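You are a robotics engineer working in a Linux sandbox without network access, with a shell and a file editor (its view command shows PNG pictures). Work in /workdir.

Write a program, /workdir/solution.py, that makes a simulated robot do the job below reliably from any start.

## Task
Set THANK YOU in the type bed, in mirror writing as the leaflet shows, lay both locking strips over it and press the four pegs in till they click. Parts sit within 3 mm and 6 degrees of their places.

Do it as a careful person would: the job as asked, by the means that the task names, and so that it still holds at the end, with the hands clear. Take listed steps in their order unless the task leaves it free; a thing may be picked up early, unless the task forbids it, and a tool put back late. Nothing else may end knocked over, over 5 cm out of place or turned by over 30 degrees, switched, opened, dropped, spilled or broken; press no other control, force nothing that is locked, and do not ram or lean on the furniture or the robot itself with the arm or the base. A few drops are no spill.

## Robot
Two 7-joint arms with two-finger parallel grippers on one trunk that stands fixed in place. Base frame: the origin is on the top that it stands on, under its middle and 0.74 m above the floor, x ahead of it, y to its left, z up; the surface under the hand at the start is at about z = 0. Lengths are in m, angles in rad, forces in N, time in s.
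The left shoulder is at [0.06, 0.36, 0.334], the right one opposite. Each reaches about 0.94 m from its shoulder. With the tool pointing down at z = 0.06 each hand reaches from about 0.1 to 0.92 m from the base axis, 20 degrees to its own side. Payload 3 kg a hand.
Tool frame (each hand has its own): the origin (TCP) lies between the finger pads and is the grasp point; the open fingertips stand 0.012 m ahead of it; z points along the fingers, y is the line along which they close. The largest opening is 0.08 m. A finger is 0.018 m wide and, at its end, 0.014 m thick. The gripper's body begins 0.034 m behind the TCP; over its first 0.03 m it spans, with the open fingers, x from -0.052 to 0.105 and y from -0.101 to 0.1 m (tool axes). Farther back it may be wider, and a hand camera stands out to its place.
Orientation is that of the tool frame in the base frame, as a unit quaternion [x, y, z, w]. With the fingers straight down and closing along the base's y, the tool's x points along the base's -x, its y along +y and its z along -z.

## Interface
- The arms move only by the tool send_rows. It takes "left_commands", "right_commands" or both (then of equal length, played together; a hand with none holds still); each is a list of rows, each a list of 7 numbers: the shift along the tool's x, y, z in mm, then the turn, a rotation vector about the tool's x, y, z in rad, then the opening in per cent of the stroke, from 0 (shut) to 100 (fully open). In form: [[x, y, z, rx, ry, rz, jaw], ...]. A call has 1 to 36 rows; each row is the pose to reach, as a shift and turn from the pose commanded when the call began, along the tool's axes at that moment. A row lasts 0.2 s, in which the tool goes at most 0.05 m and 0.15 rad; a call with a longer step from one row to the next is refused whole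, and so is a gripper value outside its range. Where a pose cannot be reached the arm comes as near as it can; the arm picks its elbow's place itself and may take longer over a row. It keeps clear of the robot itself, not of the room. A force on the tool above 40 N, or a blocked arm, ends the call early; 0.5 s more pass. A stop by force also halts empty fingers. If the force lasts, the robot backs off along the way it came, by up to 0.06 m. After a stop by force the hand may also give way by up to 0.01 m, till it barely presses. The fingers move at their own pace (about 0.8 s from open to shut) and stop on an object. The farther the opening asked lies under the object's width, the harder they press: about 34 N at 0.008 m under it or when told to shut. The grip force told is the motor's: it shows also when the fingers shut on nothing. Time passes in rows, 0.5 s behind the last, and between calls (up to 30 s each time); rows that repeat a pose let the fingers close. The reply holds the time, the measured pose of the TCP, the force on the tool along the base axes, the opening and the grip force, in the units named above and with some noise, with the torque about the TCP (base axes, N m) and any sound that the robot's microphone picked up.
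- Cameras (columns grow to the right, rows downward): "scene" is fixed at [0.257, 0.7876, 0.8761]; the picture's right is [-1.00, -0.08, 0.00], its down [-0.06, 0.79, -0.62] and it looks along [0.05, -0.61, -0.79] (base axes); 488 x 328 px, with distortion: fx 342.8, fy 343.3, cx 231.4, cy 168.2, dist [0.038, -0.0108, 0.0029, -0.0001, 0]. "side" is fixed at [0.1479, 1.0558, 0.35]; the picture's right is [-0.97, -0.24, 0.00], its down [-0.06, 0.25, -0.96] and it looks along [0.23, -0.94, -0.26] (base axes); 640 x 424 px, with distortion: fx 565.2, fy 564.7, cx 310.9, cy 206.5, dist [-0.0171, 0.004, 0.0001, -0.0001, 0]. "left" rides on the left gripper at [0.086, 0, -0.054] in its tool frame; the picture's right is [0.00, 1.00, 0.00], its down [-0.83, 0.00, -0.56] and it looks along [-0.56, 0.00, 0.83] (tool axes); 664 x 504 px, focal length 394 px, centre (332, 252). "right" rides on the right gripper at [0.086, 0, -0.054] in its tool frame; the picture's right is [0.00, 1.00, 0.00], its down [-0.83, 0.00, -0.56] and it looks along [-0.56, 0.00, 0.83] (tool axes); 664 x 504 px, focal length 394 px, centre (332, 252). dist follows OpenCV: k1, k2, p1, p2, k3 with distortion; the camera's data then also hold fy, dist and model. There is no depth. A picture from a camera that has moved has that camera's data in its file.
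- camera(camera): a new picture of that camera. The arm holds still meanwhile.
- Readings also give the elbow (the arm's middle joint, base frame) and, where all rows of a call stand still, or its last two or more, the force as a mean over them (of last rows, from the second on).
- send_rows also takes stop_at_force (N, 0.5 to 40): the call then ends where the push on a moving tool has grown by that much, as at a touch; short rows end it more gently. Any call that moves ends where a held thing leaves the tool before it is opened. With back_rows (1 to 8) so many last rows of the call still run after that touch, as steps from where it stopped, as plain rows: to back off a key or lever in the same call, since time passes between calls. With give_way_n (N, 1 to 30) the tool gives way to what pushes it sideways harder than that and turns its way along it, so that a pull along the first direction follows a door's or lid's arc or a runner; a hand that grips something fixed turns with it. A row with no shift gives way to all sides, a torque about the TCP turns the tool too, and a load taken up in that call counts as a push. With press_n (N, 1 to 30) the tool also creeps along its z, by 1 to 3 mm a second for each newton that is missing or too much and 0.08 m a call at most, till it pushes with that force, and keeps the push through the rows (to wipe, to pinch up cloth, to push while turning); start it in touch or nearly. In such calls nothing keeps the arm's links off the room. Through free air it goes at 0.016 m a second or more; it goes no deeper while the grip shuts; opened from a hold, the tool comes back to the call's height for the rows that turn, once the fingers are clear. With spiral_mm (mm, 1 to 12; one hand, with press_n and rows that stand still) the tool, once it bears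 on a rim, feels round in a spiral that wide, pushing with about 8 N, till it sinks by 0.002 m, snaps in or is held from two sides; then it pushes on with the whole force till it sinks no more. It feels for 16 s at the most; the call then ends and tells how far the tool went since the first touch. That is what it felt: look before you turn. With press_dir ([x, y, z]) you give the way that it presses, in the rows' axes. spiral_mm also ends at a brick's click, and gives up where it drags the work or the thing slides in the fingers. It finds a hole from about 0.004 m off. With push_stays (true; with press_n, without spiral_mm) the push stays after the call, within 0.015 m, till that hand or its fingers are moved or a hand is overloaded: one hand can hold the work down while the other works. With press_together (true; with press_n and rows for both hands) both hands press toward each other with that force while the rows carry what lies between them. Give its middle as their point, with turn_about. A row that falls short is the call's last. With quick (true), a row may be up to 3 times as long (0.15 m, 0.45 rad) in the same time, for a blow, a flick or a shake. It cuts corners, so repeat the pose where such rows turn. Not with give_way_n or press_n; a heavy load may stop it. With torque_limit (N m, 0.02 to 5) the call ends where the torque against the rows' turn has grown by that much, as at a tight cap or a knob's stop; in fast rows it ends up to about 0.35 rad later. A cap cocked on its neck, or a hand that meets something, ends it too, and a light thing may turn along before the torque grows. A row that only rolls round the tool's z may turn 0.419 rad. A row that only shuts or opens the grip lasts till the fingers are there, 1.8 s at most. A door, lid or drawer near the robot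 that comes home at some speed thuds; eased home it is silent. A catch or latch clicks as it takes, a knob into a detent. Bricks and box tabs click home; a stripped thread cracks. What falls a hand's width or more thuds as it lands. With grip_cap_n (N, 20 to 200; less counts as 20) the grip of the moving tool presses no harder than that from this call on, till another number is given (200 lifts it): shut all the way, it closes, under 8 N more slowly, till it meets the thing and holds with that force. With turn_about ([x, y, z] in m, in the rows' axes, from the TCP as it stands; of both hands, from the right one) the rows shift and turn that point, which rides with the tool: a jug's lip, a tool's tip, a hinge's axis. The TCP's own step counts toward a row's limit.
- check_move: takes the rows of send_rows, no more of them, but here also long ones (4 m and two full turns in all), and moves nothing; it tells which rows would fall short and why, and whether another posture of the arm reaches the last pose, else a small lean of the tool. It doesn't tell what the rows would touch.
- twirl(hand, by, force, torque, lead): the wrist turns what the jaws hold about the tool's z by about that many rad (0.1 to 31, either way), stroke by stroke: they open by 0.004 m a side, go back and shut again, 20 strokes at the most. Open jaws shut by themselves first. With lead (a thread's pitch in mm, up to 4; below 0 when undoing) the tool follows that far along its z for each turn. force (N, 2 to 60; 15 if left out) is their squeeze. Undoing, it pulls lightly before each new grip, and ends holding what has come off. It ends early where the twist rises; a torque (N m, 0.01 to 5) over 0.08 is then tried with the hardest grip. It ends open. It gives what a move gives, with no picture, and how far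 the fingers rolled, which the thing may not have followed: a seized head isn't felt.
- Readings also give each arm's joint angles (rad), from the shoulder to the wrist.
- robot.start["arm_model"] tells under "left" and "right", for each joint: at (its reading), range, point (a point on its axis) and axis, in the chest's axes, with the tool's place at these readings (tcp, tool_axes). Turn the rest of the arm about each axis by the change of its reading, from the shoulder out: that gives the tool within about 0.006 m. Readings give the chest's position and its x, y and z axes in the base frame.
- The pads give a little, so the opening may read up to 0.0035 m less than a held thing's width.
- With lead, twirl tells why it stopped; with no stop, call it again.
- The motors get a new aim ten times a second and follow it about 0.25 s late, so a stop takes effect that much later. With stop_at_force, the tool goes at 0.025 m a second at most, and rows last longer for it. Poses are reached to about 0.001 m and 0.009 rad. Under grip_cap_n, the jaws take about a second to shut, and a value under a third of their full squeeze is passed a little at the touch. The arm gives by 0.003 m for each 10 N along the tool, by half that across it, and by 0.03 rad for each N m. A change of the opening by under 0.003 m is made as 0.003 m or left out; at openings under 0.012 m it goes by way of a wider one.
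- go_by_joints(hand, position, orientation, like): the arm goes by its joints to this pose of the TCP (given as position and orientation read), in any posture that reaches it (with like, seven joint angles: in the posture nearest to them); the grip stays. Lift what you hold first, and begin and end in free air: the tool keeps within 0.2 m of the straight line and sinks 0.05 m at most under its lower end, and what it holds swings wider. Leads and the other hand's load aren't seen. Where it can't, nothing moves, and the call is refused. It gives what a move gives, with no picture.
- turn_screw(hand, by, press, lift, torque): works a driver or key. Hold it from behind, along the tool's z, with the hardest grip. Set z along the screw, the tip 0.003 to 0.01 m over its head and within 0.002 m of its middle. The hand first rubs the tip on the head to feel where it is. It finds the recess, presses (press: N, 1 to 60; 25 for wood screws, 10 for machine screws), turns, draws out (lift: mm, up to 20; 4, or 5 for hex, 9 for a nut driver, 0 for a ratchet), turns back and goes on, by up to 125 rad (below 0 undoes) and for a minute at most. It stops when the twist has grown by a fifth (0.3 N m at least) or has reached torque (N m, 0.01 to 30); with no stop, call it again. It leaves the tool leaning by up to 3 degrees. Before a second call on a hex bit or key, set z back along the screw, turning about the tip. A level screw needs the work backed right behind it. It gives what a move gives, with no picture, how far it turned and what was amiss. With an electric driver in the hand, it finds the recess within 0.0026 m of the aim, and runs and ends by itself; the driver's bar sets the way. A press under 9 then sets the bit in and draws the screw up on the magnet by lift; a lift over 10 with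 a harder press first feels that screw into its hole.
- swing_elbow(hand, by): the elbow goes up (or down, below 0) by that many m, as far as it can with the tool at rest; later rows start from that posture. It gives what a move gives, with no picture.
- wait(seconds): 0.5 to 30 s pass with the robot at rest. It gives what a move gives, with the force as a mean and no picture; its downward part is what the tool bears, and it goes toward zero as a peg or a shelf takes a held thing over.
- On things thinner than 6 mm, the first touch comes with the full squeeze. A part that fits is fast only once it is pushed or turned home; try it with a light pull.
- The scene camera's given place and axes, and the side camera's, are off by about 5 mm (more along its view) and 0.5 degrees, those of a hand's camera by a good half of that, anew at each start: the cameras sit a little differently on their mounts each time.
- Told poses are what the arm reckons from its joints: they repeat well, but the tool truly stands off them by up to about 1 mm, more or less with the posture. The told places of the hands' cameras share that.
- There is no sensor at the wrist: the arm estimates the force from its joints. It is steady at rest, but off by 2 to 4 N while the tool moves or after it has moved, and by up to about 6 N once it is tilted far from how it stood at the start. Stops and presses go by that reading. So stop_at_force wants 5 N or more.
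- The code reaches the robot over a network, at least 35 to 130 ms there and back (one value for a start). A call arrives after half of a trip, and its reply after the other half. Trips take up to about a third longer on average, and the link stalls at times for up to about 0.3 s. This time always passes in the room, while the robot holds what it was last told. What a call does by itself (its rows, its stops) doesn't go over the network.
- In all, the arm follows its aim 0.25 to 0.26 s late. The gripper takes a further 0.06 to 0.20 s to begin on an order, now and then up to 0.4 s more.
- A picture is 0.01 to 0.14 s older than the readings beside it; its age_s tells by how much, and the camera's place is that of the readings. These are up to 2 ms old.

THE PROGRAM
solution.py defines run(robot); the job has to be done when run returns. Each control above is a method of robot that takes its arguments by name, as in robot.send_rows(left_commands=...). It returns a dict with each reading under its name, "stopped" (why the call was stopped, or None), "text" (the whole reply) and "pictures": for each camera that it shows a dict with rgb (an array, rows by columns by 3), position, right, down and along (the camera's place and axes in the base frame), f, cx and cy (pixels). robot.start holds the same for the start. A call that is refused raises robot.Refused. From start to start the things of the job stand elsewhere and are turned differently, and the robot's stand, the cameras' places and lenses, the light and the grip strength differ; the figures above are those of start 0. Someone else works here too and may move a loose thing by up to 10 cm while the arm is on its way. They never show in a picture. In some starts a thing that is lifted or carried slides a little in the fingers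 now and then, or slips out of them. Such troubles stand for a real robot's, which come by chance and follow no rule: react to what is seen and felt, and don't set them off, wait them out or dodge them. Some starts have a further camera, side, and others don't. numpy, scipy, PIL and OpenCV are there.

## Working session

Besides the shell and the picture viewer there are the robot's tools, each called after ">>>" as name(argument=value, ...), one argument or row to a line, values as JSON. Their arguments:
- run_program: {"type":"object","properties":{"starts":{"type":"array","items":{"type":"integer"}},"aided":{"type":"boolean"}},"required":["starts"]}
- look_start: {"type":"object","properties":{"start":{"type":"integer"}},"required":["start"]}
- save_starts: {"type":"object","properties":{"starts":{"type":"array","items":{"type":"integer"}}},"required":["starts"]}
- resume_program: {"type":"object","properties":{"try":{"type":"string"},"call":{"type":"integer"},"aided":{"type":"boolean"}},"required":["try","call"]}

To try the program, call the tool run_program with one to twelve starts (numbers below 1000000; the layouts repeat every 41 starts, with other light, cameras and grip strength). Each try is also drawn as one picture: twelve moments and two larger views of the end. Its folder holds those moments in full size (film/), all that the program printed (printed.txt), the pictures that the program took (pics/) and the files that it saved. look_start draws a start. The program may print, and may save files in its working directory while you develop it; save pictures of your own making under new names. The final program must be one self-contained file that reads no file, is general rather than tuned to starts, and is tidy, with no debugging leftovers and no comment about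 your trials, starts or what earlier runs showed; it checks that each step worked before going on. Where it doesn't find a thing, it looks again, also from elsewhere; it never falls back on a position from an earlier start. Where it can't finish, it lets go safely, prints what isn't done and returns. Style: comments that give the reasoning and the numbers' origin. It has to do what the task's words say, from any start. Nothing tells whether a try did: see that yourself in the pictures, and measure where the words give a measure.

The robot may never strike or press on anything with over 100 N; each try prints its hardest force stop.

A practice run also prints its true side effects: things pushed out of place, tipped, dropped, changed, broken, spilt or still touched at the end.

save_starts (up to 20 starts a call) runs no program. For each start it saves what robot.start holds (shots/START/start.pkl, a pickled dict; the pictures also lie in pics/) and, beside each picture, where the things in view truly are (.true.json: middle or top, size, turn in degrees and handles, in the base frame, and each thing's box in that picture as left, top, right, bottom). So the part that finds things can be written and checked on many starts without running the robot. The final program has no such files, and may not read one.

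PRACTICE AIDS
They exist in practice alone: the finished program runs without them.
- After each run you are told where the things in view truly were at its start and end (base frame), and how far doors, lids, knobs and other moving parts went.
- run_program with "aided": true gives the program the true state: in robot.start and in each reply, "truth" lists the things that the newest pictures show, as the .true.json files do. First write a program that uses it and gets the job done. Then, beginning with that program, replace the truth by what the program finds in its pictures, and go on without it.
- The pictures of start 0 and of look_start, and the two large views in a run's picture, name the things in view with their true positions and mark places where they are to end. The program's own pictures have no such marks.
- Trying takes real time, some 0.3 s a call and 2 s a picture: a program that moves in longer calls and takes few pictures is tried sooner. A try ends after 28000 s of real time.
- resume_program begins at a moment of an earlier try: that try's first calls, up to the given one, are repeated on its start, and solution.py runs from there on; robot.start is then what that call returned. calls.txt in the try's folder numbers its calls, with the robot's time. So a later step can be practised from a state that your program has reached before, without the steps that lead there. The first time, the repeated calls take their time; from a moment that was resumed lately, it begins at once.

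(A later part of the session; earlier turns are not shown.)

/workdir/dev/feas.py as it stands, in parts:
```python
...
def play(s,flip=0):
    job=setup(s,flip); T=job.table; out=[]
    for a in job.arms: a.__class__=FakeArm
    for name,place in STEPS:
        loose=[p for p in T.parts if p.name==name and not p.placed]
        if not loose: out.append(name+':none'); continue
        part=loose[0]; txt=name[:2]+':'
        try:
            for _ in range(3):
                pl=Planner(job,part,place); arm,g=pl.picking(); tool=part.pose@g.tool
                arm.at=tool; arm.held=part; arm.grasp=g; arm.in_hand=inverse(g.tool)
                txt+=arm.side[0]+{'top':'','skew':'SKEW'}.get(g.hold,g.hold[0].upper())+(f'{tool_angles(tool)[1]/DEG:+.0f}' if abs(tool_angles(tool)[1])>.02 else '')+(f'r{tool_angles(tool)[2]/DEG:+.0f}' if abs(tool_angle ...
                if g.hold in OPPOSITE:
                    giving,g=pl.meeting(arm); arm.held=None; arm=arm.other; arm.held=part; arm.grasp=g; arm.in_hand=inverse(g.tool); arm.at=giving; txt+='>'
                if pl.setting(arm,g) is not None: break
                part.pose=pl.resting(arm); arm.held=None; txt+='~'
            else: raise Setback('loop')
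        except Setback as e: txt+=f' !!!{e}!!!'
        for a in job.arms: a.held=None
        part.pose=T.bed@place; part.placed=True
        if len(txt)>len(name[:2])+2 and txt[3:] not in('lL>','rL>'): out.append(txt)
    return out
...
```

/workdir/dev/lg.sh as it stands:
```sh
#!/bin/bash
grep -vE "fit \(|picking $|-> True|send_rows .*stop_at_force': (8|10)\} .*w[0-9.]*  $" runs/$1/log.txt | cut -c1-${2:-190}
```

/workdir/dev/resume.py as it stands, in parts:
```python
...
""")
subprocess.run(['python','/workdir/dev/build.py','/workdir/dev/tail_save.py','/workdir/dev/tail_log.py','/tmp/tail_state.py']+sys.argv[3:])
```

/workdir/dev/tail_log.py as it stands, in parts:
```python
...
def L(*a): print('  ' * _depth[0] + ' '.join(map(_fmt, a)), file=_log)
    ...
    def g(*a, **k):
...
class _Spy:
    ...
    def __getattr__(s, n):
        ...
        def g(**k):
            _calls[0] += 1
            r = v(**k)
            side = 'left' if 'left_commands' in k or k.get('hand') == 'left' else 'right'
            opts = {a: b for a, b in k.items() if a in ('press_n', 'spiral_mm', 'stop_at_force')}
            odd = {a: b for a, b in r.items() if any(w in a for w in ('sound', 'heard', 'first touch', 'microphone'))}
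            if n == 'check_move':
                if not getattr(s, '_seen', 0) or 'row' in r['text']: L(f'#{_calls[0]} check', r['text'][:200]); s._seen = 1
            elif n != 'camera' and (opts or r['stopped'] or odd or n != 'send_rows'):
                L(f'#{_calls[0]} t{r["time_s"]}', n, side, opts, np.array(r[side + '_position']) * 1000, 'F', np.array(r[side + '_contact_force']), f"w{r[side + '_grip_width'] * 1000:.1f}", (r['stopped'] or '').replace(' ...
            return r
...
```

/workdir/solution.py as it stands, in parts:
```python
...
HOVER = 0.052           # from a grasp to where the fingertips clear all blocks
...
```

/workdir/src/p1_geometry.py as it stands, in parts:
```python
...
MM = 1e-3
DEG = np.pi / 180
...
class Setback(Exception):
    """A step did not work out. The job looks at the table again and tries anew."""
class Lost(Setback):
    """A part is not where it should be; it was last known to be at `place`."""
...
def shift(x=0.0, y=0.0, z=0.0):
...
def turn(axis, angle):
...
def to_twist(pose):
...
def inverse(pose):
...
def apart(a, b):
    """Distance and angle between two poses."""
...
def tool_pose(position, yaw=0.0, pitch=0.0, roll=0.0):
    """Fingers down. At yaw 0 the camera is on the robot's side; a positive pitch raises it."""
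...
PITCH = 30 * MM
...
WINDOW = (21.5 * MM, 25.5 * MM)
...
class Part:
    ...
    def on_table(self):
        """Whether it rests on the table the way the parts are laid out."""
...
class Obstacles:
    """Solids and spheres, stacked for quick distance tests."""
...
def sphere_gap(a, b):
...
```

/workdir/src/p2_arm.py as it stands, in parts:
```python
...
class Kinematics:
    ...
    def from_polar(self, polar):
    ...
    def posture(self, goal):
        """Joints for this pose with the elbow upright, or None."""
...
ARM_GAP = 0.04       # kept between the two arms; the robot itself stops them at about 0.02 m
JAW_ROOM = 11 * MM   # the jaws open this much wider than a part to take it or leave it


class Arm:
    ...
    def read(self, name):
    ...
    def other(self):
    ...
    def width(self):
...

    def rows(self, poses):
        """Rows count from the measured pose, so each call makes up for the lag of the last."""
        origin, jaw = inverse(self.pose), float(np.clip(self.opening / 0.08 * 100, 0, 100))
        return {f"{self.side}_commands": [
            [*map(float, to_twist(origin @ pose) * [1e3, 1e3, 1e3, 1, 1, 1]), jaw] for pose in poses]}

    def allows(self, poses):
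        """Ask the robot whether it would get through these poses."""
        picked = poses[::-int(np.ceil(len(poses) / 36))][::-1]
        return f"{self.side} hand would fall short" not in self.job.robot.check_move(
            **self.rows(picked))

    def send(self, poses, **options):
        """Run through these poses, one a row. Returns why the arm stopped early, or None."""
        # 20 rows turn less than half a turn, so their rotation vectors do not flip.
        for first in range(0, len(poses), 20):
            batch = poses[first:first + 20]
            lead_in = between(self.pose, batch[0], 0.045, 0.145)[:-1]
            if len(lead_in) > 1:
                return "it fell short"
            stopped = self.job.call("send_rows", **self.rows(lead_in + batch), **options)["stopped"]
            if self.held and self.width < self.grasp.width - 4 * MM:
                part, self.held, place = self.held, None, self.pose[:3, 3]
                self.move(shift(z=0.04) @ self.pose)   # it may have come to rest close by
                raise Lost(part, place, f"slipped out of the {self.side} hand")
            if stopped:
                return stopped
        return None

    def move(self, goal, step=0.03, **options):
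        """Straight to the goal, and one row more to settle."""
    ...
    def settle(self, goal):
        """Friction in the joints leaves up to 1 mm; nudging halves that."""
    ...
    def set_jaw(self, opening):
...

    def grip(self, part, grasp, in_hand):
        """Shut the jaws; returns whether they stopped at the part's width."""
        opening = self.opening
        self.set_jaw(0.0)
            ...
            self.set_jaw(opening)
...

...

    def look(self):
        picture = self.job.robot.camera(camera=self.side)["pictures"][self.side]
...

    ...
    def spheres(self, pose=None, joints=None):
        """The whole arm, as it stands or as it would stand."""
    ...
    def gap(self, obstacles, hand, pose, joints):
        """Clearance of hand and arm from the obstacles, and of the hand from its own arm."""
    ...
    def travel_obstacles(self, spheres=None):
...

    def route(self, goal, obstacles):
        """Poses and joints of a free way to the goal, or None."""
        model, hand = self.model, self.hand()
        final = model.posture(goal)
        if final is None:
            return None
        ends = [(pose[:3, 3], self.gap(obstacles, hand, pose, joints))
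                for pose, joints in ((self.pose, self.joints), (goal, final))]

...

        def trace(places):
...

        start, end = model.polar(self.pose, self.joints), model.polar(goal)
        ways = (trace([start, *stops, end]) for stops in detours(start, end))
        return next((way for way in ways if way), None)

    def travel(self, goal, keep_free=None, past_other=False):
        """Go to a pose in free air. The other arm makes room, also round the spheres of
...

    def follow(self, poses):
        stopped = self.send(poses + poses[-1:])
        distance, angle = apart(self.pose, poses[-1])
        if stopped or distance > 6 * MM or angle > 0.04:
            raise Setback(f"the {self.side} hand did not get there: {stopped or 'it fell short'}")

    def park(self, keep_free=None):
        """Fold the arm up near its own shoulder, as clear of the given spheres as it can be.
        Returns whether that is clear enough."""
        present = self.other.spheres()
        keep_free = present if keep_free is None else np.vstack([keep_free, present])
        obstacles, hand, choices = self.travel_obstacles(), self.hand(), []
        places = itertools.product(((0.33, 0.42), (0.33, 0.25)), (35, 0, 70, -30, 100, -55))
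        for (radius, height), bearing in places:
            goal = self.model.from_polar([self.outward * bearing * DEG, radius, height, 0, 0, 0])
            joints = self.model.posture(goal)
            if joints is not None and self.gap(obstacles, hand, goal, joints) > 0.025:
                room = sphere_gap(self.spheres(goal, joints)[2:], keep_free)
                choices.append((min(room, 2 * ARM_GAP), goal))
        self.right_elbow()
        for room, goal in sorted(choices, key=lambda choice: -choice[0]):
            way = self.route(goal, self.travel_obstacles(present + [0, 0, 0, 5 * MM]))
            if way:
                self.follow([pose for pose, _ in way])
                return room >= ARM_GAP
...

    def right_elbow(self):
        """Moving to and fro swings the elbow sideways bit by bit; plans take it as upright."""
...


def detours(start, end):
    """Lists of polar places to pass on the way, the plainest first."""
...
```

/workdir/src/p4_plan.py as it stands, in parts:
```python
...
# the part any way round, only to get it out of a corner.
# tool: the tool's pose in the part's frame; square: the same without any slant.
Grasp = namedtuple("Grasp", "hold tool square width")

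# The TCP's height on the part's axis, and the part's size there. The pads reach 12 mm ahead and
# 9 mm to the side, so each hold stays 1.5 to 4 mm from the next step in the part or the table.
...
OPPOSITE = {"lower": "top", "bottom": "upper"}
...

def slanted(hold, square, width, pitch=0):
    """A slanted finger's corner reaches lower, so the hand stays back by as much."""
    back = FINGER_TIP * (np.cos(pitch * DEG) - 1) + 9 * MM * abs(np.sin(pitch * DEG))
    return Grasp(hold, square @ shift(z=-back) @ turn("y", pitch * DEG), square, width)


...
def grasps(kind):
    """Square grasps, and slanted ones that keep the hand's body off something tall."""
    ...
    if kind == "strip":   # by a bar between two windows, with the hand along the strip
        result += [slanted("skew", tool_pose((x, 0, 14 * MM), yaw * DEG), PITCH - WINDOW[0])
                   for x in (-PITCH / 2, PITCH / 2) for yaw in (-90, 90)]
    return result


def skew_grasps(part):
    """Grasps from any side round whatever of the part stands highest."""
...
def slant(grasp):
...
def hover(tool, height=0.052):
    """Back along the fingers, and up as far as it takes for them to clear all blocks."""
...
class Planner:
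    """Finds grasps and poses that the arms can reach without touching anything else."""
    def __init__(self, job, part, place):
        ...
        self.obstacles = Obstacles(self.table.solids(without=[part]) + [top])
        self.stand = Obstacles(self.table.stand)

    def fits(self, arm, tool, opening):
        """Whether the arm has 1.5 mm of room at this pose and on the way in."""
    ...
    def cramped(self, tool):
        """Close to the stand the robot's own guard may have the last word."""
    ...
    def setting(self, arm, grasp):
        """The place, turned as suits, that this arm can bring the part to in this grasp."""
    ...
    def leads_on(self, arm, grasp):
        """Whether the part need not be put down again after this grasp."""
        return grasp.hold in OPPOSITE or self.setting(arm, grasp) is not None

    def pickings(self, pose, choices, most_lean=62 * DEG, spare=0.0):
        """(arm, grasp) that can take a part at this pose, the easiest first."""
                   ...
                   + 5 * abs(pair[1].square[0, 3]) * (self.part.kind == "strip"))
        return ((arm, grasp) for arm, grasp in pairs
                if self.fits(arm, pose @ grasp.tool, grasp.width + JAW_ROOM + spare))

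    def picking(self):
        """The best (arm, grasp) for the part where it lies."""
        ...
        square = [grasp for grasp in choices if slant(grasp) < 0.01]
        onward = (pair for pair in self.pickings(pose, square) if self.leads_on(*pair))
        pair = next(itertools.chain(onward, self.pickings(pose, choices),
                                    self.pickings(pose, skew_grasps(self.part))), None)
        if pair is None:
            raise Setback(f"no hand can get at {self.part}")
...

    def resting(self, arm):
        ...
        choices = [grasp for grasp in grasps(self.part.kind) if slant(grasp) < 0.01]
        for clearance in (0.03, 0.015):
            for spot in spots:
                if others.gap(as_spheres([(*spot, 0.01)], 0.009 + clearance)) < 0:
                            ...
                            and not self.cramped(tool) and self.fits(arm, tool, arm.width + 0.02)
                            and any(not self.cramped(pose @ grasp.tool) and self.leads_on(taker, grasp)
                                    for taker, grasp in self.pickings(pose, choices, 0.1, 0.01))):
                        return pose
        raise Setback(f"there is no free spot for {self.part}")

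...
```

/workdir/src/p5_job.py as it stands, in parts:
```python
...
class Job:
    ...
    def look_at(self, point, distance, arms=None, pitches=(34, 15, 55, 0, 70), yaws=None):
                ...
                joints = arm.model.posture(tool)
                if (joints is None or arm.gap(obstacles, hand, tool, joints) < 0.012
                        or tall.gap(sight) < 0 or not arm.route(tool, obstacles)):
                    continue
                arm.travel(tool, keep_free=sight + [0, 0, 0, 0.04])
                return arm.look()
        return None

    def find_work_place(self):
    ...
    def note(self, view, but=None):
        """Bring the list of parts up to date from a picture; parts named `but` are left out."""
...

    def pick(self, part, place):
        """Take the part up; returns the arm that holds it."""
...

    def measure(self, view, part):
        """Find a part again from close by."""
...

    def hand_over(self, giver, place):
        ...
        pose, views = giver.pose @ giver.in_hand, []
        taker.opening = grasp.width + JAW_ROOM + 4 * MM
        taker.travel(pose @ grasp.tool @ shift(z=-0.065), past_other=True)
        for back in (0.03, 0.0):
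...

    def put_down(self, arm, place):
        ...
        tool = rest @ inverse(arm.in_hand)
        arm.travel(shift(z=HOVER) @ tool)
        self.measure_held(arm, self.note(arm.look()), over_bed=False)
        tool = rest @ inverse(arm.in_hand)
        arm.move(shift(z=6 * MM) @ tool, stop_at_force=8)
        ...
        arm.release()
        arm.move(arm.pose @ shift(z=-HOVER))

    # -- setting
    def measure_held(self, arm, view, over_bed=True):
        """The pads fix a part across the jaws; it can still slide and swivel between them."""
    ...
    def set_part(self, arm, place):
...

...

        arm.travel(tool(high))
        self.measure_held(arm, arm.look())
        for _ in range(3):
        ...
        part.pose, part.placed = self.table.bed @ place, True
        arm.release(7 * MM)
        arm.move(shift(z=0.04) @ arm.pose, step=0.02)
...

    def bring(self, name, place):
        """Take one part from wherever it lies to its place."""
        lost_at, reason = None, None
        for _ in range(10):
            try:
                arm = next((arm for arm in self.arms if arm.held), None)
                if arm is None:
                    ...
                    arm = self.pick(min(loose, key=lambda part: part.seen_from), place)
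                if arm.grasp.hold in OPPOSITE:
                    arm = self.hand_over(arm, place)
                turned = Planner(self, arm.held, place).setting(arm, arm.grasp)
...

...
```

View /workdir/pics/m.png

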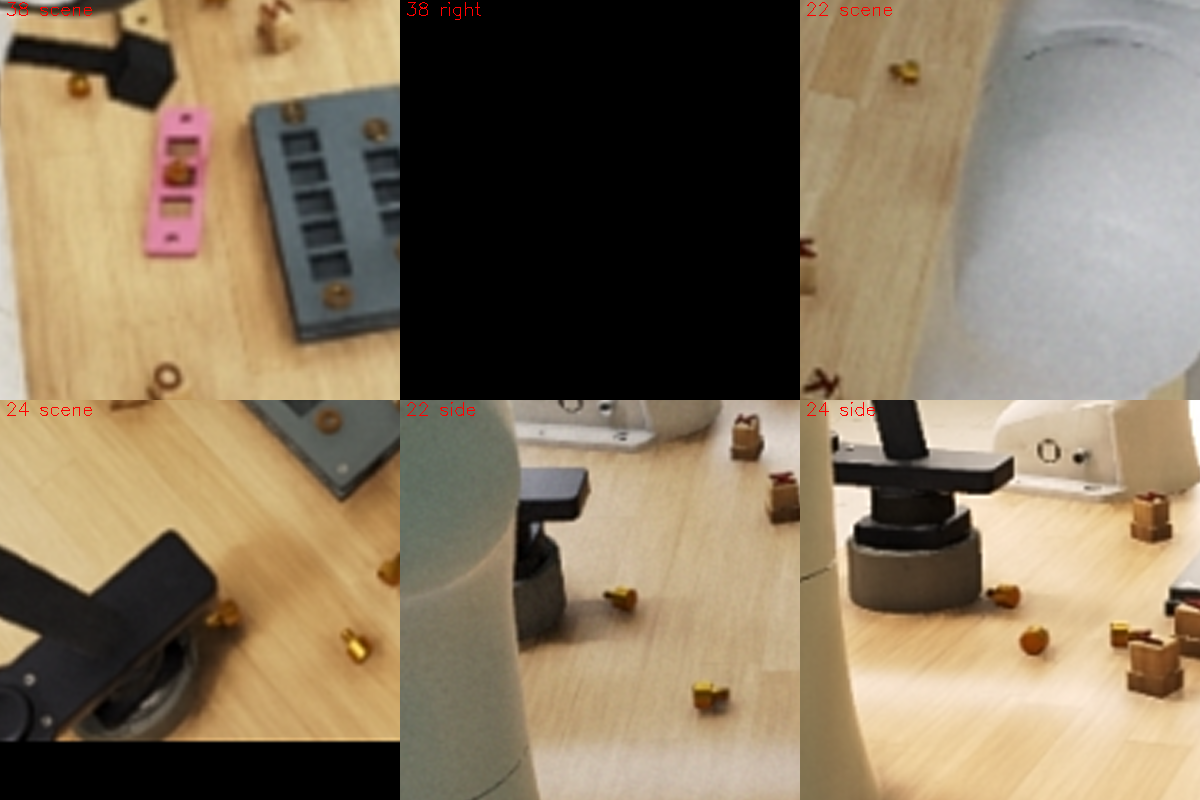

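```bash
cd /workdir && python - <<'E'
p='/workdir/src/p4_plan.py'; s=open(p).read()
s=s.replace('''# tool: the tool's pose in the part's frame; square: the same without any slant.
Grasp = namedtuple("Grasp", "hold tool square width")
''','''# tool: the tool's pose in the part's frame; square: the same without any slant.
# width: the part's, between the pads; opening: the jaws', on the way in and out.
Grasp = namedtuple("Grasp", "hold tool square width opening")
''')
s=s.replace('''def slanted(hold, square, width, pitch=0):''','''def slanted(hold, square, width, pitch=0, room=11 * MM):''')
s=s.replace('''    return Grasp(hold, square @ shift(z=-back) @ turn("y", pitch * DEG), square, width)''',
'''    return Grasp(hold, square @ shift(z=-back) @ turn("y", pitch * DEG), square, width, width + room)''')
s=s.replace('''        result += [slanted("skew", tool_pose((x, 0, 14 * MM), yaw * DEG), PITCH - WINDOW[0])
                   for x in (-PITCH / 2, PITCH / 2) for yaw in (-90, 90)]''','''        result += [slanted("skew", tool_pose((x, 0, 14 * MM), yaw * DEG), PITCH - WINDOW[0], 0, 7 * MM)
                   for x in (-PITCH / 2, PITCH / 2) for yaw in (-90, 90)]''')
s=s.replace('''        """Whether the part need not be put down again after this grasp."""
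        return grasp.hold in OPPOSITE or self.setting(arm, grasp) is not None
''','''        """Whether this grasp leads to the place, or to a handover that helps."""
        if (self.part.kind, grasp.hold) == ("peg", "lower"):   # an upright peg can't be put down
            arm, grasp = arm.other, grasps("peg")[0]
        key = arm, id(grasp)
        if key not in self.known:
            self.known[key] = grasp.hold in OPPOSITE or self.setting(arm, grasp) is not None
        return self.known[key]
''')
s=s.replace('''        self.stand = Obstacles(self.table.stand)
''','''        self.stand = Obstacles(self.table.stand)
        self.known = {}
''')
s=s.replace('''        return ((arm, grasp) for arm, grasp in pairs
                if self.fits(arm, pose @ grasp.tool, grasp.width + JAW_ROOM + spare))
''','''        return ((arm, grasp) for arm, grasp in pairs
                if (not onward or self.leads_on(arm, grasp))
                and self.fits(arm, pose @ grasp.tool, grasp.opening + spare))
''')
s=s.replace("def pickings(self, pose, choices, most_lean=62 * DEG, spare=0.0):","def pickings(self, pose, choices, onward=False, most_lean=62 * DEG, spare=0.0):")
s=s.replace('''        onward = (pair for pair in self.pickings(pose, square) if self.leads_on(*pair))
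        pair = next(itertools.chain(onward, self.pickings(pose, choices),
                                    self.pickings(pose, skew_grasps(self.part))), None)
''','''        pair = (next(self.pickings(pose, square, onward=True), None)
                or next(self.pickings(pose, choices), None)
                or next(self.pickings(pose, skew_grasps(self.part)), None))
''')
s=s.replace('''        for clearance in (0.03, 0.015):
''','''        for clearance, onward in ((0.03, True), (0.015, True), (0.02, False)):
''')
s=s.replace('''                            and any(not self.cramped(pose @ grasp.tool) and self.leads_on(taker, grasp)
                                    for taker, grasp in self.pickings(pose, choices, 0.1, 0.01))):
''','''                            and (not onward or any(
                                not self.cramped(pose @ grasp.tool)
                                for _, grasp in self.pickings(pose, choices, True, 0.1, 0.01)))):
''')
open(p,'w').write(s)

p='/workdir/src/p2_arm.py'; s=open(p).read()
s=s.replace('''JAW_ROOM = 11 * MM   # the jaws open this much wider than a part to take it or leave it
''','')
a=s.index("    def rows(self, poses):"); b=s.index("    def send(self")
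s=s[:a]+'''    def rows(self, poses):
        """Rows count from the measured pose, so each call makes up for the lag of the last."""
        origin, jaw = inverse(self.pose), float(np.clip(self.opening / 0.08 * 100, 0, 100))
        rows, last = [], np.zeros(3)
        for pose in poses:
            place, spin = np.split(to_twist(origin @ pose), 2)
            if np.linalg.norm(spin - last) > np.pi:   # past half a turn the vector flips
                spin *= 1 - 2 * np.pi / np.linalg.norm(spin)
            rows.append([*(place / MM).tolist(), *spin.tolist(), jaw])
            last = spin
        return {f"{self.side}_commands": rows}

    def allows(self, poses):
        """Ask the robot whether it would get through these poses."""
        picked = poses[::-int(np.ceil(len(poses) / 36))][::-1]
        try:
            answer = self.job.robot.check_move(**self.rows(picked))
        except self.job.robot.Refused:
            return False
        return f"{self.side} hand would fall short" not in answer

'''+s[b:]
s=s.replace('''            if self.held and self.width < self.grasp.width - 4 * MM:''','''            if self.held and not self.holds(self.grasp):''')
a=s.index("    def grip(self"); b=s.index("    def look(self")
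s=s[:a]+'''    def holds(self, grasp):
        """The pads give, so the opening reads up to 3.5 mm under the part's width.
        In a skew grasp the part may turn to a narrower side."""
        least = 3 * MM if grasp.hold == "skew" else grasp.width - 4 * MM
        return least < self.width < grasp.width + 3 * MM

    def grip(self, part, grasp, in_hand):
        """Shut the jaws; returns whether they stopped at the part's width."""
        opening = self.opening
        self.set_jaw(0.0)
        if not self.holds(grasp):
            self.set_jaw(opening)
            return False
        # The pads have turned the part square to them and pushed it to the middle.
        x, _, z, _, swivel, _ = to_twist(in_hand @ grasp.tool)
        self.in_hand = shift(x, 0, z) @ turn("y", swivel) @ inverse(grasp.tool)
        self.held, self.grasp = part, grasp
        return True

    def release(self, opening=None):
        self.held = None
        self.set_jaw(opening or self.grasp.opening)

'''+s[b:]
s=s.replace('''    def route(self, goal, obstacles):
        """Poses and joints of a free way to the goal, or None."""
        model, hand = self.model, self.hand()
        final = model.posture(goal)
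        if final is None:
            return None
''','''    def routes(self, goal, obstacles):
        """Free ways to the goal, each a list of poses and joints."""
        model, hand = self.model, self.hand()
        final = model.posture(goal)
        if final is None:
            return iter(())
''')
s=s.replace('''        ways = (trace([start, *stops, end]) for stops in detours(start, end))
        return next((way for way in ways if way), None)
''','''        return filter(None, (trace([start, *stops, end]) for stops in detours(start, end)))
''')
a=s.index("    def travel(self"); b=s.index("    def follow(self")
s=s[:a]+'''    def travel(self, goal, then=(), keep_free=None, make_room=True):
        """Go to a pose in free air, if the poses after it (`then`) are in reach too. The other
        arm first makes room, also round the spheres of keep_free."""
        self.right_elbow()
        way = next(self.routes(goal, self.travel_obstacles()), None)
        if way and make_room:
            swept = [self.spheres(*stop) for stop in way[::-2]]
            swept += [self.spheres(pose, joints) for pose in then
                      if (joints := self.model.posture(pose)) is not None]
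            swept = np.vstack(swept + ([] if keep_free is None else [keep_free]))
            if sphere_gap(swept, self.other.spheres()) < ARM_GAP:
                self.other.park(swept)
        if not way or not self.pass_other(goal, then):
            self.failed += [goal, *then]
            raise Setback(f"the {self.side} hand has no free way to {goal[:3, 3].round(2)}")

    def pass_other(self, goal, then=()):
        """Take a way that leads past the other arm and that the robot agrees to, if there is one."""
        obstacles = self.travel_obstacles(self.other.spheres() + [0, 0, 0, 5 * MM])
        for way in itertools.islice(self.routes(goal, obstacles), 4):
            poses = [pose for pose, _ in way]
            if self.allows(poses + list(then)):
                self.follow(poses)
                return True
        return False

'''+s[b:]
s=s.replace('''        if stopped or distance > 6 * MM or angle > 0.04:
            raise''','''        if stopped or distance > 6 * MM or angle > 0.04:
            self.failed.append(poses[-1])
            raise''')
a=s.index("    def park(self"); b=s.index("    def right_elbow(self")
s=s[:a]+'''    def park(self, keep_free=None):
        """Fold the arm up near its own shoulder, as clear of the given spheres as it can be."""
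        present = self.other.spheres()
        keep_free = present if keep_free is None else np.vstack([keep_free, present])
        obstacles, hand, choices = self.travel_obstacles(), self.hand(), []
        places = itertools.product(((0.33, 0.42), (0.33, 0.25)), (35, 0, 70, -30, 100, -55, 125))
        for (radius, height), bearing in places:
            goal = self.model.from_polar([self.outward * bearing * DEG, radius, height, 0, 0, 0])
            joints = self.model.posture(goal)
            if joints is not None and self.gap(obstacles, hand, goal, joints) > 0.025:
                room = sphere_gap(self.spheres(goal, joints), keep_free)
                choices.append((min(round(room, 2), 2 * ARM_GAP), goal))
        self.right_elbow()
        for _, goal in sorted(choices, key=lambda choice: -choice[0]):
            if apart(self.pose, goal)[0] < 0.01 or self.pass_other(goal):
                return

'''+s[b:]
open(p,'w').write(s)

p='/workdir/src/p5_job.py'; s=open(p).read()
s=s.replace('''                if (joints is None or arm.gap(obstacles, hand, tool, joints) < 0.012
                        or tall.gap(sight) < 0 or not arm.route(tool, obstacles)):
                    continue
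                arm.travel(tool, keep_free=sight + [0, 0, 0, 0.04])
                return arm.look()
''','''                if (joints is None or arm.gap(obstacles, hand, tool, joints) < 0.012
                        or tall.gap(sight) < 0):
                    continue
                with suppress(Setback):
                    arm.travel(tool, keep_free=sight + [0, 0, 0, 0.04])
                    return arm.look()
''')
a=s.index("    def pick(self"); b=s.index("    def measure(self")
s=s[:a]+'''    def approach(self, part, place):
        """Bring a hand over the part and measure it from there. Returns the arm and the grasp."""
        looked = None
        for _ in range(30):
            arm, grasp = Planner(self, part, place).picking()
            tool, arm.opening = part.pose @ grasp.tool, grasp.opening
            distance, angle = apart(arm.pose, hover(tool))
            if arm is looked and distance < 8 * MM and angle < 0.25:
                if arm.allows([hover(tool), tool]):
                    return arm, grasp
                arm.failed.append(tool)
                continue
            try:
                arm.travel(hover(tool), then=[tool])
            except Setback:
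                continue
            self.measure(arm.look(), part)
            looked = arm
        raise Setback(f"no hand gets to {part}")

    def pick(self, part, place):
        """Take the part up; returns the arm that holds it."""
        arm, grasp = self.approach(part, place)
        tool = part.pose @ grasp.tool
        arm.move(hover(tool))
        stopped = arm.move(hover(tool, MM), stop_at_force=10)
        if not stopped:
            arm.settle(tool)
        if stopped or not arm.grip(part, grasp, inverse(arm.pose) @ part.pose):
            arm.move(hover(tool))
            arm.failed.append(tool)
            if not part.on_table():
                raise Lost(part, tool[:3, 3], "was missed")
            raise Setback(f"the {arm.side} hand missed {part}")
        arm.move(hover(arm.pose), step=0.02)
        return arm

'''+s[b:]
s=s.replace('''        taker.opening = grasp.width + JAW_ROOM + 4 * MM
        taker.travel(pose @ grasp.tool @ shift(z=-0.065), past_other=True)''','''        taker.opening = grasp.opening + 4 * MM
        taker.travel(pose @ grasp.tool @ shift(z=-0.065), [pose @ grasp.tool], make_room=False)''')
s=s.replace('''        arm.travel(shift(z=HOVER) @ tool)
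        self.measure_held(arm, self.note(arm.look()), over_bed=False)
''','''        arm.travel(shift(z=0.05) @ tool, [tool])
        view = self.note(arm.look())
        if arm.grasp.hold != "skew":
            self.measure_held(arm, view, over_bed=False)
''')
s=s.replace("        arm.move(arm.pose @ shift(z=-HOVER))\n","        arm.move(hover(arm.pose))\n")
s=s.replace("        arm.travel(tool(high))\n","        arm.travel(tool(high), [tool(0)])\n")
s=s.replace("arm.release(7 * MM)","arm.release(arm.grasp.width + 7 * MM)")
s=s.replace('''                if arm.grasp.hold in OPPOSITE:
''','''                if arm.grasp.hold in OPPOSITE and Planner(self, arm.held, place).leads_on(arm, arm.grasp):
''')
s=s.replace('''        lost_at, reason = None, None
''','''        lost_at, reason = None, None
        for arm in self.arms:
            arm.failed = []
''')
open(p,'w').write(s)
p='/workdir/dev/tail_log.py'; s=open(p).read()
s=s.replace('''                if not getattr(s, '_seen', 0) or 'row' in r['text']: L(f'#{_calls[0]} check', r['text'][:200]); s._seen = 1''','''                if 'every row is in reach' not in r['text']: L(f'#{_calls[0]} check', r['text'][:170].replace('\\n', ' '))''')
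open(p,'w').write(s)
p='/workdir/dev/feas.py'; s=open(p).read()
s=s.replace("if g.hold in OPPOSITE:","if g.hold in OPPOSITE and pl.leads_on(arm,g):")
open(p,'w').write(s)
E
grep -n "JAW_ROOM\|HOVER\|\.route(" src/*.py; timeout 300 python dev/feas.py 1 3 4 15 39 5; python dev/build.py dev/tail_save.py dev/tail_log.py
```

```text
3 T:r~r A:r* N:l~r K:r-12~r Y:r-12*~r O:l+15~r pe:rSKEW~lL> pe:lSKEW~lL> 2s
4 H:r~r K:l+42*~r O:r~r U:l*~r sh:lSKEW~r pe:rL~lL> 2s
15 T:r~r K:l~l O:l-35~r U:l*~l pe:rSKEW~lL> pe:rLr+10> pe:rLr+10*~lL> pe:rLr-10> 2s
39 A:r* N:r-25~r K:r-25*~r Y:r-12~r O:lSKEW+52*~r pe:rL~lL> pe:lL*~rL~rL~ !!!loop!!! 49s
5 A:r-12~r Y:r~r O:l~l U:l-12*~r* pe:lLr+10> pe:rSKEW~lL> 1s
```

>>> run_program(
  starts=[3],
)

```text
start 3: the program ran to its end; ended at 1052 s after 681 calls; force stops 0; side effects: none; picture: runs/019_start3/film.png
truly, at the start (base frame, m): letter t block middle [0.132, 0.198, 0.019], turned 36.0 degrees; letter h block middle [0.171, -0.214, 0.019], turned 91.0 degrees; letter a block middle [0.191, -0.018, 0.019], turned 76.0 degrees; letter n block middle [0.21, -0.159, 0.019], turned -136.0 degrees; letter k block middle [0.241, 0.293, 0.019], turned 40.0 degrees; long locking strip middle [0.392, 0.332, 0.004], turned -83.0 degrees; letter y block middle [0.144, 0.084, 0.019], turned -85.0 degrees; letter o block middle [0.314, 0.415, 0.019], turned -120.0 degrees; letter u block middle [0.391, -0.214, 0.019], turned 33.0 degrees; short locking strip middle [0.38, 0.129, 0.004], turned -113.0 degrees; locking peg middle [0.359, -0.092, 0.009], turned 17.0 degrees; locking peg middle [0.452, 0.004, 0.009], turned 102.0 degrees; locking peg middle [0.26, -0.043, 0.009], turned -46.0 degrees; locking peg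 middle [0.466, 0.109, 0.009], turned -75.0 degrees; leaflet middle [0.597, 0.212, 0.133], turned -91.0 degrees; letter l block middle [0.23, -0.095, 0.019], turned -110.0 degrees
truly, at the end (base frame, m): letter t block middle [0.289, 0.09, 0.031], turned -90.0 degrees; letter h block middle [0.289, 0.12, 0.031], turned 90.0 degrees; letter a block middle [0.289, 0.15, 0.031], turned -90.0 degrees; letter n block middle [0.289, 0.18, 0.031], turned -90.0 degrees; letter k block middle [0.289, 0.21, 0.031], turned -90.0 degrees; long locking strip middle [0.289, 0.15, 0.03], turned -90.0 degrees; letter y block middle [0.231, 0.12, 0.031], turned -90.0 degrees; letter o block middle [0.231, 0.15, 0.031], turned -90.0 degrees; letter u block middle [0.231, 0.18, 0.031], turned -90.0 degrees; short locking strip middle [0.231, 0.151, 0.03], turned 90.0 degrees; locking peg middle [0.289, 0.061, 0.035], turned 75.0 degrees; locking peg middle [0.231, 0.09, 0.035], turned 83.0 degrees; locking peg middle [0.289, 0.24, 0.034], turned 90.0 degrees; locking peg middle [0.231, 0.21, 0.034], turned 15.0 degrees; letter e block middle [0.235, 0.46, 0.019], turned -75.0 degrees
['peg']
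```

```bash
cd /workdir; dev/lg.sh 019_start3 230 > /tmp/l.txt; wc -l /tmp/l.txt; grep -n "bring" /tmp/l.txt; grep -c "check" /tmp/l.txt; awk '/bring  long/{p=1} p' /tmp/l.txt | grep -v go_by | head -120
```

```text
411 /tmp/l.txt
12:#52 bring  T <[60. 29. 12.] [-0.  0.  0.]>
55:#112 bring  H <[30. 29. 12.] [-0.  0.  0.]>
70:#140 bring  A <[ 0. 29. 12.] [-0.  0.  0.]>
86:#168 bring  N <[-30.  29.  12.] [-0.  0.  0.]>
117:#218 bring  K <[-60.  29.  12.] [-0.  0.  0.]>
148:#265 bring  Y <[ 30. -29.  12.] [-0.  0.  0.]>
176:#311 bring  O <[  0. -29.  12.] [-0.  0.  0.]>
214:#365 bring  U <[-30. -29.  12.] [-0.  0.  0.]>
228:#387 bring  long <[ 0. 29. 26.] [-0.  0.  0.]>
244:#415 bring  short <[  0. -29.  26.] [-0.  0.  0.]>
258:#440 bring  peg <[-90.  29.  34.] [-0.  0.  0.]>
306:#519 bring  peg <[90. 29. 34.] [-0.  0.  0.]>
329:#563 bring  peg <[-60. -29.  34.] [-0.  0.  0.]>
364:#625 bring  peg <[ 60. -29.  34.] [-0.  0.  0.]>
10
#387 bring  long <[ 0. 29. 26.] [-0.  0.  0.]>
  #387 pick  long<[392.4 330.4   0. ] [96.9  0.   0. ]> <[ 0. 29. 26.] [-0.  0.  0.]>
    #387 approach  long<[392.4 330.4   0. ] [96.9  0.   0. ]> <[ 0. 29. 26.] [-0.  0.  0.]>
        -> (left, Grasp(top w38 <[ 0.  0. 14.] [ 180.    0. -180.]>)) 0.0s
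      #388 park right array
      #395 measure  view57 long<[392.4 330.4   0. ] [96.9  0.   0. ]>
        -> (left, Grasp(top w38 <[ 0.  0. 14.] [ 180.    0. -180.]>)) 0.0s
      -> (left, Grasp(top w38 <[ 0.  0. 14.] [ 180.    0. -180.]>)) 
    #401 grip left long<[391.5 330.    0. ] [96.9  0.   0. ]> Grasp(top w38 <[ 0.  0. 14.] [ 180.    0. -180.]>) <[-0.5 -0.7 13.2] [ 179.9   -0.2 -179.9]>
    -> left 
  #403 set_part  left <[ 0. 29. 26.] [180.   0.   0.]>
       in hand off grasp [-0.7 -1.  -0.7 -0.1  0.2 -0.1]
       in hand off grasp [-0.9 -1.  -0.8 -0.   0.2 -0.1]
    #412 t617.0 send_rows left {'stop_at_force': 7} [288.4 149.5  39.3] F [ 0.2 -0.9  0.6] w36.8  
    #415 is_set  view60 long <[ 0. 29. 26.] [180.   0.   0.]>
#415 bring  short <[  0. -29.  26.] [-0.  0.  0.]>
  #415 pick  short<[379.  127.2   0. ] [66.4  0.   0. ]> <[  0. -29.  26.] [-0.  0.  0.]>
    #415 approach  short<[379.  127.2   0. ] [66.4  0.   0. ]> <[  0. -29.  26.] [-0.  0.  0.]>
        -> (left, Grasp(top w38 <[60.  0. 14.] [ -0.   0. 180.]>)) 0.1s
      #419 measure  view61 short<[379.  127.2   0. ] [66.4  0.   0. ]>
        -> (left, Grasp(top w38 <[60.  0. 14.] [ -0.   0. 180.]>)) 0.1s
      -> (left, Grasp(top w38 <[60.  0. 14.] [ -0.   0. 180.]>)) 
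    #425 grip left short<[380.8 128.4   0. ] [66.7  0.   0. ]> Grasp(top w38 <[60.  0. 14.] [ -0.   0. 180.]>) <[59.8 -0.2 14.2] [  0.1   0.1 179.8]>
    -> left 
  #427 set_part  left <[  0. -29.  26.] [-0.  0.  0.]>
       in hand off grasp [-1.8 -1.3 -0.6 -0.3 -0.1  0.3]
       in hand off grasp [-1.7 -0.9 -0.6 -0.3 -0.2  0.5]
    #437 t650.5 send_rows left {'stop_at_force': 7} [230.9  90.7  39.8] F [0.6 0.  2.1] w37.6 stopped in row 20 (left hand): the force on the tool changed by as much as was asked; the commanded pose now lies on the row's line, as 
    #440 is_set  view64 short <[  0. -29.  26.] [-0.  0.  0.]>
#440 bring  peg <[-90.  29.  34.] [-0.  0.  0.]>
  #440 pick  peg<[358.3 -93.5   9. ] [-163.2    0.    90. ]> <[-90.  29.  34.] [-0.  0.  0.]>
    #440 approach  peg<[358.3 -93.5   9. ] [-163.2    0.    90. ]> <[-90.  29.  34.] [-0.  0.  0.]>
        -> (right, Grasp(upper w18 <[-5.   0.  10.5] [180.   0. -90.]>)) 0.1s
      #444 measure  view65 peg<[358.3 -93.5   9. ] [-163.2    0.    90. ]>
        -> (right, Grasp(upper w18 <[-5.   0.  10.5] [180.   0. -90.]>)) 0.1s
      -> (right, Grasp(upper w18 <[-5.   0.  10.5] [180.   0. -90.]>)) 
    #449 grip right peg<[360.1 -92.    9. ] [-164.9    0.    90. ]> Grasp(upper w18 <[-5.   0.  10.5] [180.   0. -90.]>) <[-10.5  -0.1   5. ] [179.9   0.2 -90.1]>
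    -> right 
  #451 put_down  right <[-90.  29.  34.] [-0.  0.  0.]>
    #451 resting  right
      -> <[329.8 -80.    9. ] [-90.2   0.   90. ]> 0.0s
       in hand off grasp [ 0.2 -0.4  0.3  0.   1.3  0. ]
    #456 t678.9 send_rows right {'stop_at_force': 6} [329.3 -90.2  13.7] F [0.8 0.6 0.6] w16.4  
  #458 pick  peg<[467.1 108.4   9. ] [105.4   0.   90. ]> <[-90.  29.  34.] [-0.  0.  0.]>
    #458 approach  peg<[467.1 108.4   9. ] [105.4   0.   90. ]> <[-90.  29.  34.] [-0.  0.  0.]>
        -> (left, Grasp(skew w27 <[-5.   1.2  2.2] [180.   59.6 -90. ]>)) 0.2s
      #458 park right array
      #463 measure  view67 peg<[467.1 108.4   9. ] [105.4   0.   90. ]>
        -> (left, Grasp(skew w27 <[-5.   1.1  2.2] [-180.    58.6  -90. ]>)) 0.1s
      -> (left, Grasp(skew w27 <[-5.   1.1  2.2] [-180.    58.6  -90. ]>)) 
    #469 grip left peg<[466.6 106.7   9. ] [106.4   0.   90. ]> Grasp(skew w27 <[-5.   1.1  2.2] [-180.    58.6  -90. ]>) <[-1.9 -1.1  5.4] [-121.4   -0.1  -90.3]>
    -> left 
  #471 put_down  left <[-90.  29.  34.] [-0.  0.  0.]>
    #471 resting  left
      -> <[421.2 116.7   9. ] [76.2  0.  90. ]> 0.1s
    #476 t704.9 send_rows left {'stop_at_force': 6} [420.9 118.1  14.5] F [ 0.4 -1.1  1.3] w24.4 stopped in row 5 (left hand): the force on the tool changed by as much as was asked; the commanded pose now lies on the row's line, a
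  #478 pick  peg<[261.6 -43.    9. ] [132.   0.  90.]> <[-90.  29.  34.] [-0.  0.  0.]>
    #478 approach  peg<[261.6 -43.    9. ] [132.   0.  90.]> <[-90.  29.  34.] [-0.  0.  0.]>
        -> (left, Grasp(lower w8 <[ -5.   0. -11.] [-0.  0. 90.]>)) 0.0s
      #482 measure  view69 peg<[261.6 -43.    9. ] [132.   0.  90.]>
        -> (left, Grasp(lower w8 <[ -5.   0. -11.] [-0.  0. 90.]>)) 0.0s
      -> (left, Grasp(lower w8 <[ -5.   0. -11.] [-0.  0. 90.]>)) 
    #488 grip left peg<[260.2 -42.9   9. ] [134.1   0.   90. ]> Grasp(lower w8 <[ -5.   0. -11.] [-0.  0. 90.]>) <[-11.2   0.4   4.3] [  0.1  -0.4 -90. ]>
    -> left 
  #490 hand_over  left <[-90.  29.  34.] [-0.  0.  0.]>
    #490 meeting  left
      -> (<[420.   0. 110.] [-90.   0. 135.]>, Grasp(top w18 <[ 0.   0.  14.5] [ 180.    0. -180.]>)) 0.0s
    #500 grip right peg<[260.2 -42.9   9. ] [134.1   0.   90. ]> Grasp(top w18 <[ 0.   0.  14.5] [ 180.    0. -180.]>) <[-0.3  0.5 14.7] [-179.6   -0.  -179.8]>
    -> right 
  #503 set_part  right <[-90.  29.  34.] [-0.  0.  0.]>
    #503 park left array
       in hand off grasp [-2.2 -0.7  1.4  0.   1.5  0. ]
       in hand off grasp [-2.5 -0.9  1.2 -0.1  3.   0. ]
    #516 t771.8 send_rows right {'press_n': 28, 'spiral_mm': 4} [289.7 238.2  46.6] F [1.8 0.8 1.6] w16.8 stopped in row 5 (right hand): it sank and bears again, or is held from two sides {'the right tool went since the first touc
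    #519 is_set  view74 peg <[-90.  29.  34.] [-0.  0.  0.]>
#519 bring  peg <[90. 29. 34.] [-0.  0.  0.]>
  #519 pick  peg<[331.5 -80.4   9. ] [-90.9   0.   90. ]> <[90. 29. 34.] [-0.  0.  0.]>
    #519 approach  peg<[331.5 -80.4   9. ] [-90.9   0.   90. ]> <[90. 29. 34.] [-0.  0.  0.]>
        -> (left, Grasp(lower w8 <[ -5.   0. -11.] [-0.  0. 90.]>)) 0.0s
      #520 park right array
      #528 measure  view75 peg<[331.5 -80.4   9. ] [-90.9   0.   90. ]>
        -> (left, Grasp(lower w8 <[ -5.   0. -11.] [-0.  0. 90.]>)) 0.0s
      -> (left, Grasp(lower w8 <[ -5.   0. -11.] [-0.  0. 90.]>)) 
    #534 grip left peg<[331.1 -82.2   9. ] [-90.6   0.   90. ]> Grasp(lower w8 <[ -5.   0. -11.] [-0.  0. 90.]>) <[-11.   -0.    4.8] [  0.2   0.2 -89.9]>
    -> left 
  #536 hand_over  left <[90. 29. 34.] [-0.  0.  0.]>
    #536 meeting  left
      -> (<[420.   0. 110.] [-90.   0. 135.]>, Grasp(top w18 <[ 0.   0.  14.5] [ 180.    0. -180.]>)) 0.0s
    #545 grip right peg<[331.1 -82.2   9. ] [-90.6   0.   90. ]> Grasp(top w18 <[ 0.   0.  14.5] [ 180.    0. -180.]>) <[ 0.1  0.4 14.3] [180.    0.5 179.8]>
    -> right 
  #548 set_part  right <[90. 29. 34.] [-0.  0.  0.]>
    #548 park left array
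       in hand off grasp [-0.6 -0.4  1.1  0.  -0.6  0. ]
       in hand off grasp [-1.2 -0.7  1.1 -0.   1.  -0. ]
    #560 t849.5 send_rows right {'press_n': 28, 'spiral_mm': 4} [289.6  59.4  46.4] F [1.6 0.4 2.8] w16.4 stopped in row 5 (right hand): it sank and bears again, or is held from two sides {'the right tool went since the first touc
    #563 is_set  view80 peg <[90. 29. 34.] [-0.  0.  0.]>
#563 bring  peg <[-60. -29.  34.] [-0.  0.  0.]>
  #563 pick  peg<[452.8   1.1   9. ] [-77.5  -0.   90. ]> <[-60. -29.  34.] [-0.  0.  0.]>
    #563 approach  peg<[452.8   1.1   9. ] [-77.5  -0.   90. ]> <[-60. -29.  34.] [-0.  0.  0.]>
        -> (right, Grasp(skew w27 <[-5.  -1.1  2.3] [180.  -57.5 -90. ]>)) 0.2s
      #566 measure  view81 peg<[452.8   1.1   9. ] [-77.5  -0.   90. ]>
        -> (right, Grasp(skew w27 <[-5.  -1.   2.3] [180.  -57.4 -90. ]>)) 0.2s
      -> (right, Grasp(skew w27 <[-5.  -1.   2.3] [180.  -57.4 -90. ]>)) 
    #572 grip right peg<[453.6   3.4   9. ] [-77.6   0.   90. ]> Grasp(skew w27 <[-5.  -1.   2.3] [180.  -57.4 -90. ]>) <[-2.1  1.5  5.1] [122.6  -0.1 -90. ]>
    -> right 
  #574 put_down  right <[-60. -29.  34.] [-0.  0.  0.]>
    #574 resting  right
      -> <[452.1 -29.6   9. ] [-122.9   -0.    90. ]> 0.1s
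    #579 t870.2 send_rows right {'stop_at_force': 6} [449.9 -30.9  14.2] F [1.5 0.5 1.7] w23.6  
  #581 pick  peg<[411.2 120.8   9. ] [75.2  0.  90. ]> <[-60. -29.  34.] [-0.  0.  0.]>
    #581 approach  peg<[411.2 120.8   9. ] [75.2  0.  90. ]> <[-60. -29.  34.] [-0.  0.  0.]>
        -> (left, Grasp(lower w8 <[ -5.   0. -11.] [-0.  0. 90.]>)) 0.0s
      #582 park right array
      #589 measure  view83 peg<[411.2 120.8   9. ] [75.2  0.  90. ]>
        -> (left, Grasp(lower w8 <[ -5.   0. -11.] [-0.  0. 90.]>)) 0.0s
      -> (left, Grasp(lower w8 <[ -5.   0. -11.] [-0.  0. 90.]>)) 
    #595 grip left peg<[409.9 120.6   9. ] [74.1  0.  90. ]> Grasp(lower w8 <[ -5.   0. -11.] [-0.  0. 90.]>) <[-10.8  -0.3   5.2] [  0.   -0.1 -89.9]>
    -> left 
  #597 hand_over  left <[-60. -29.  34.] [-0.  0.  0.]>
    #597 meeting  left
```

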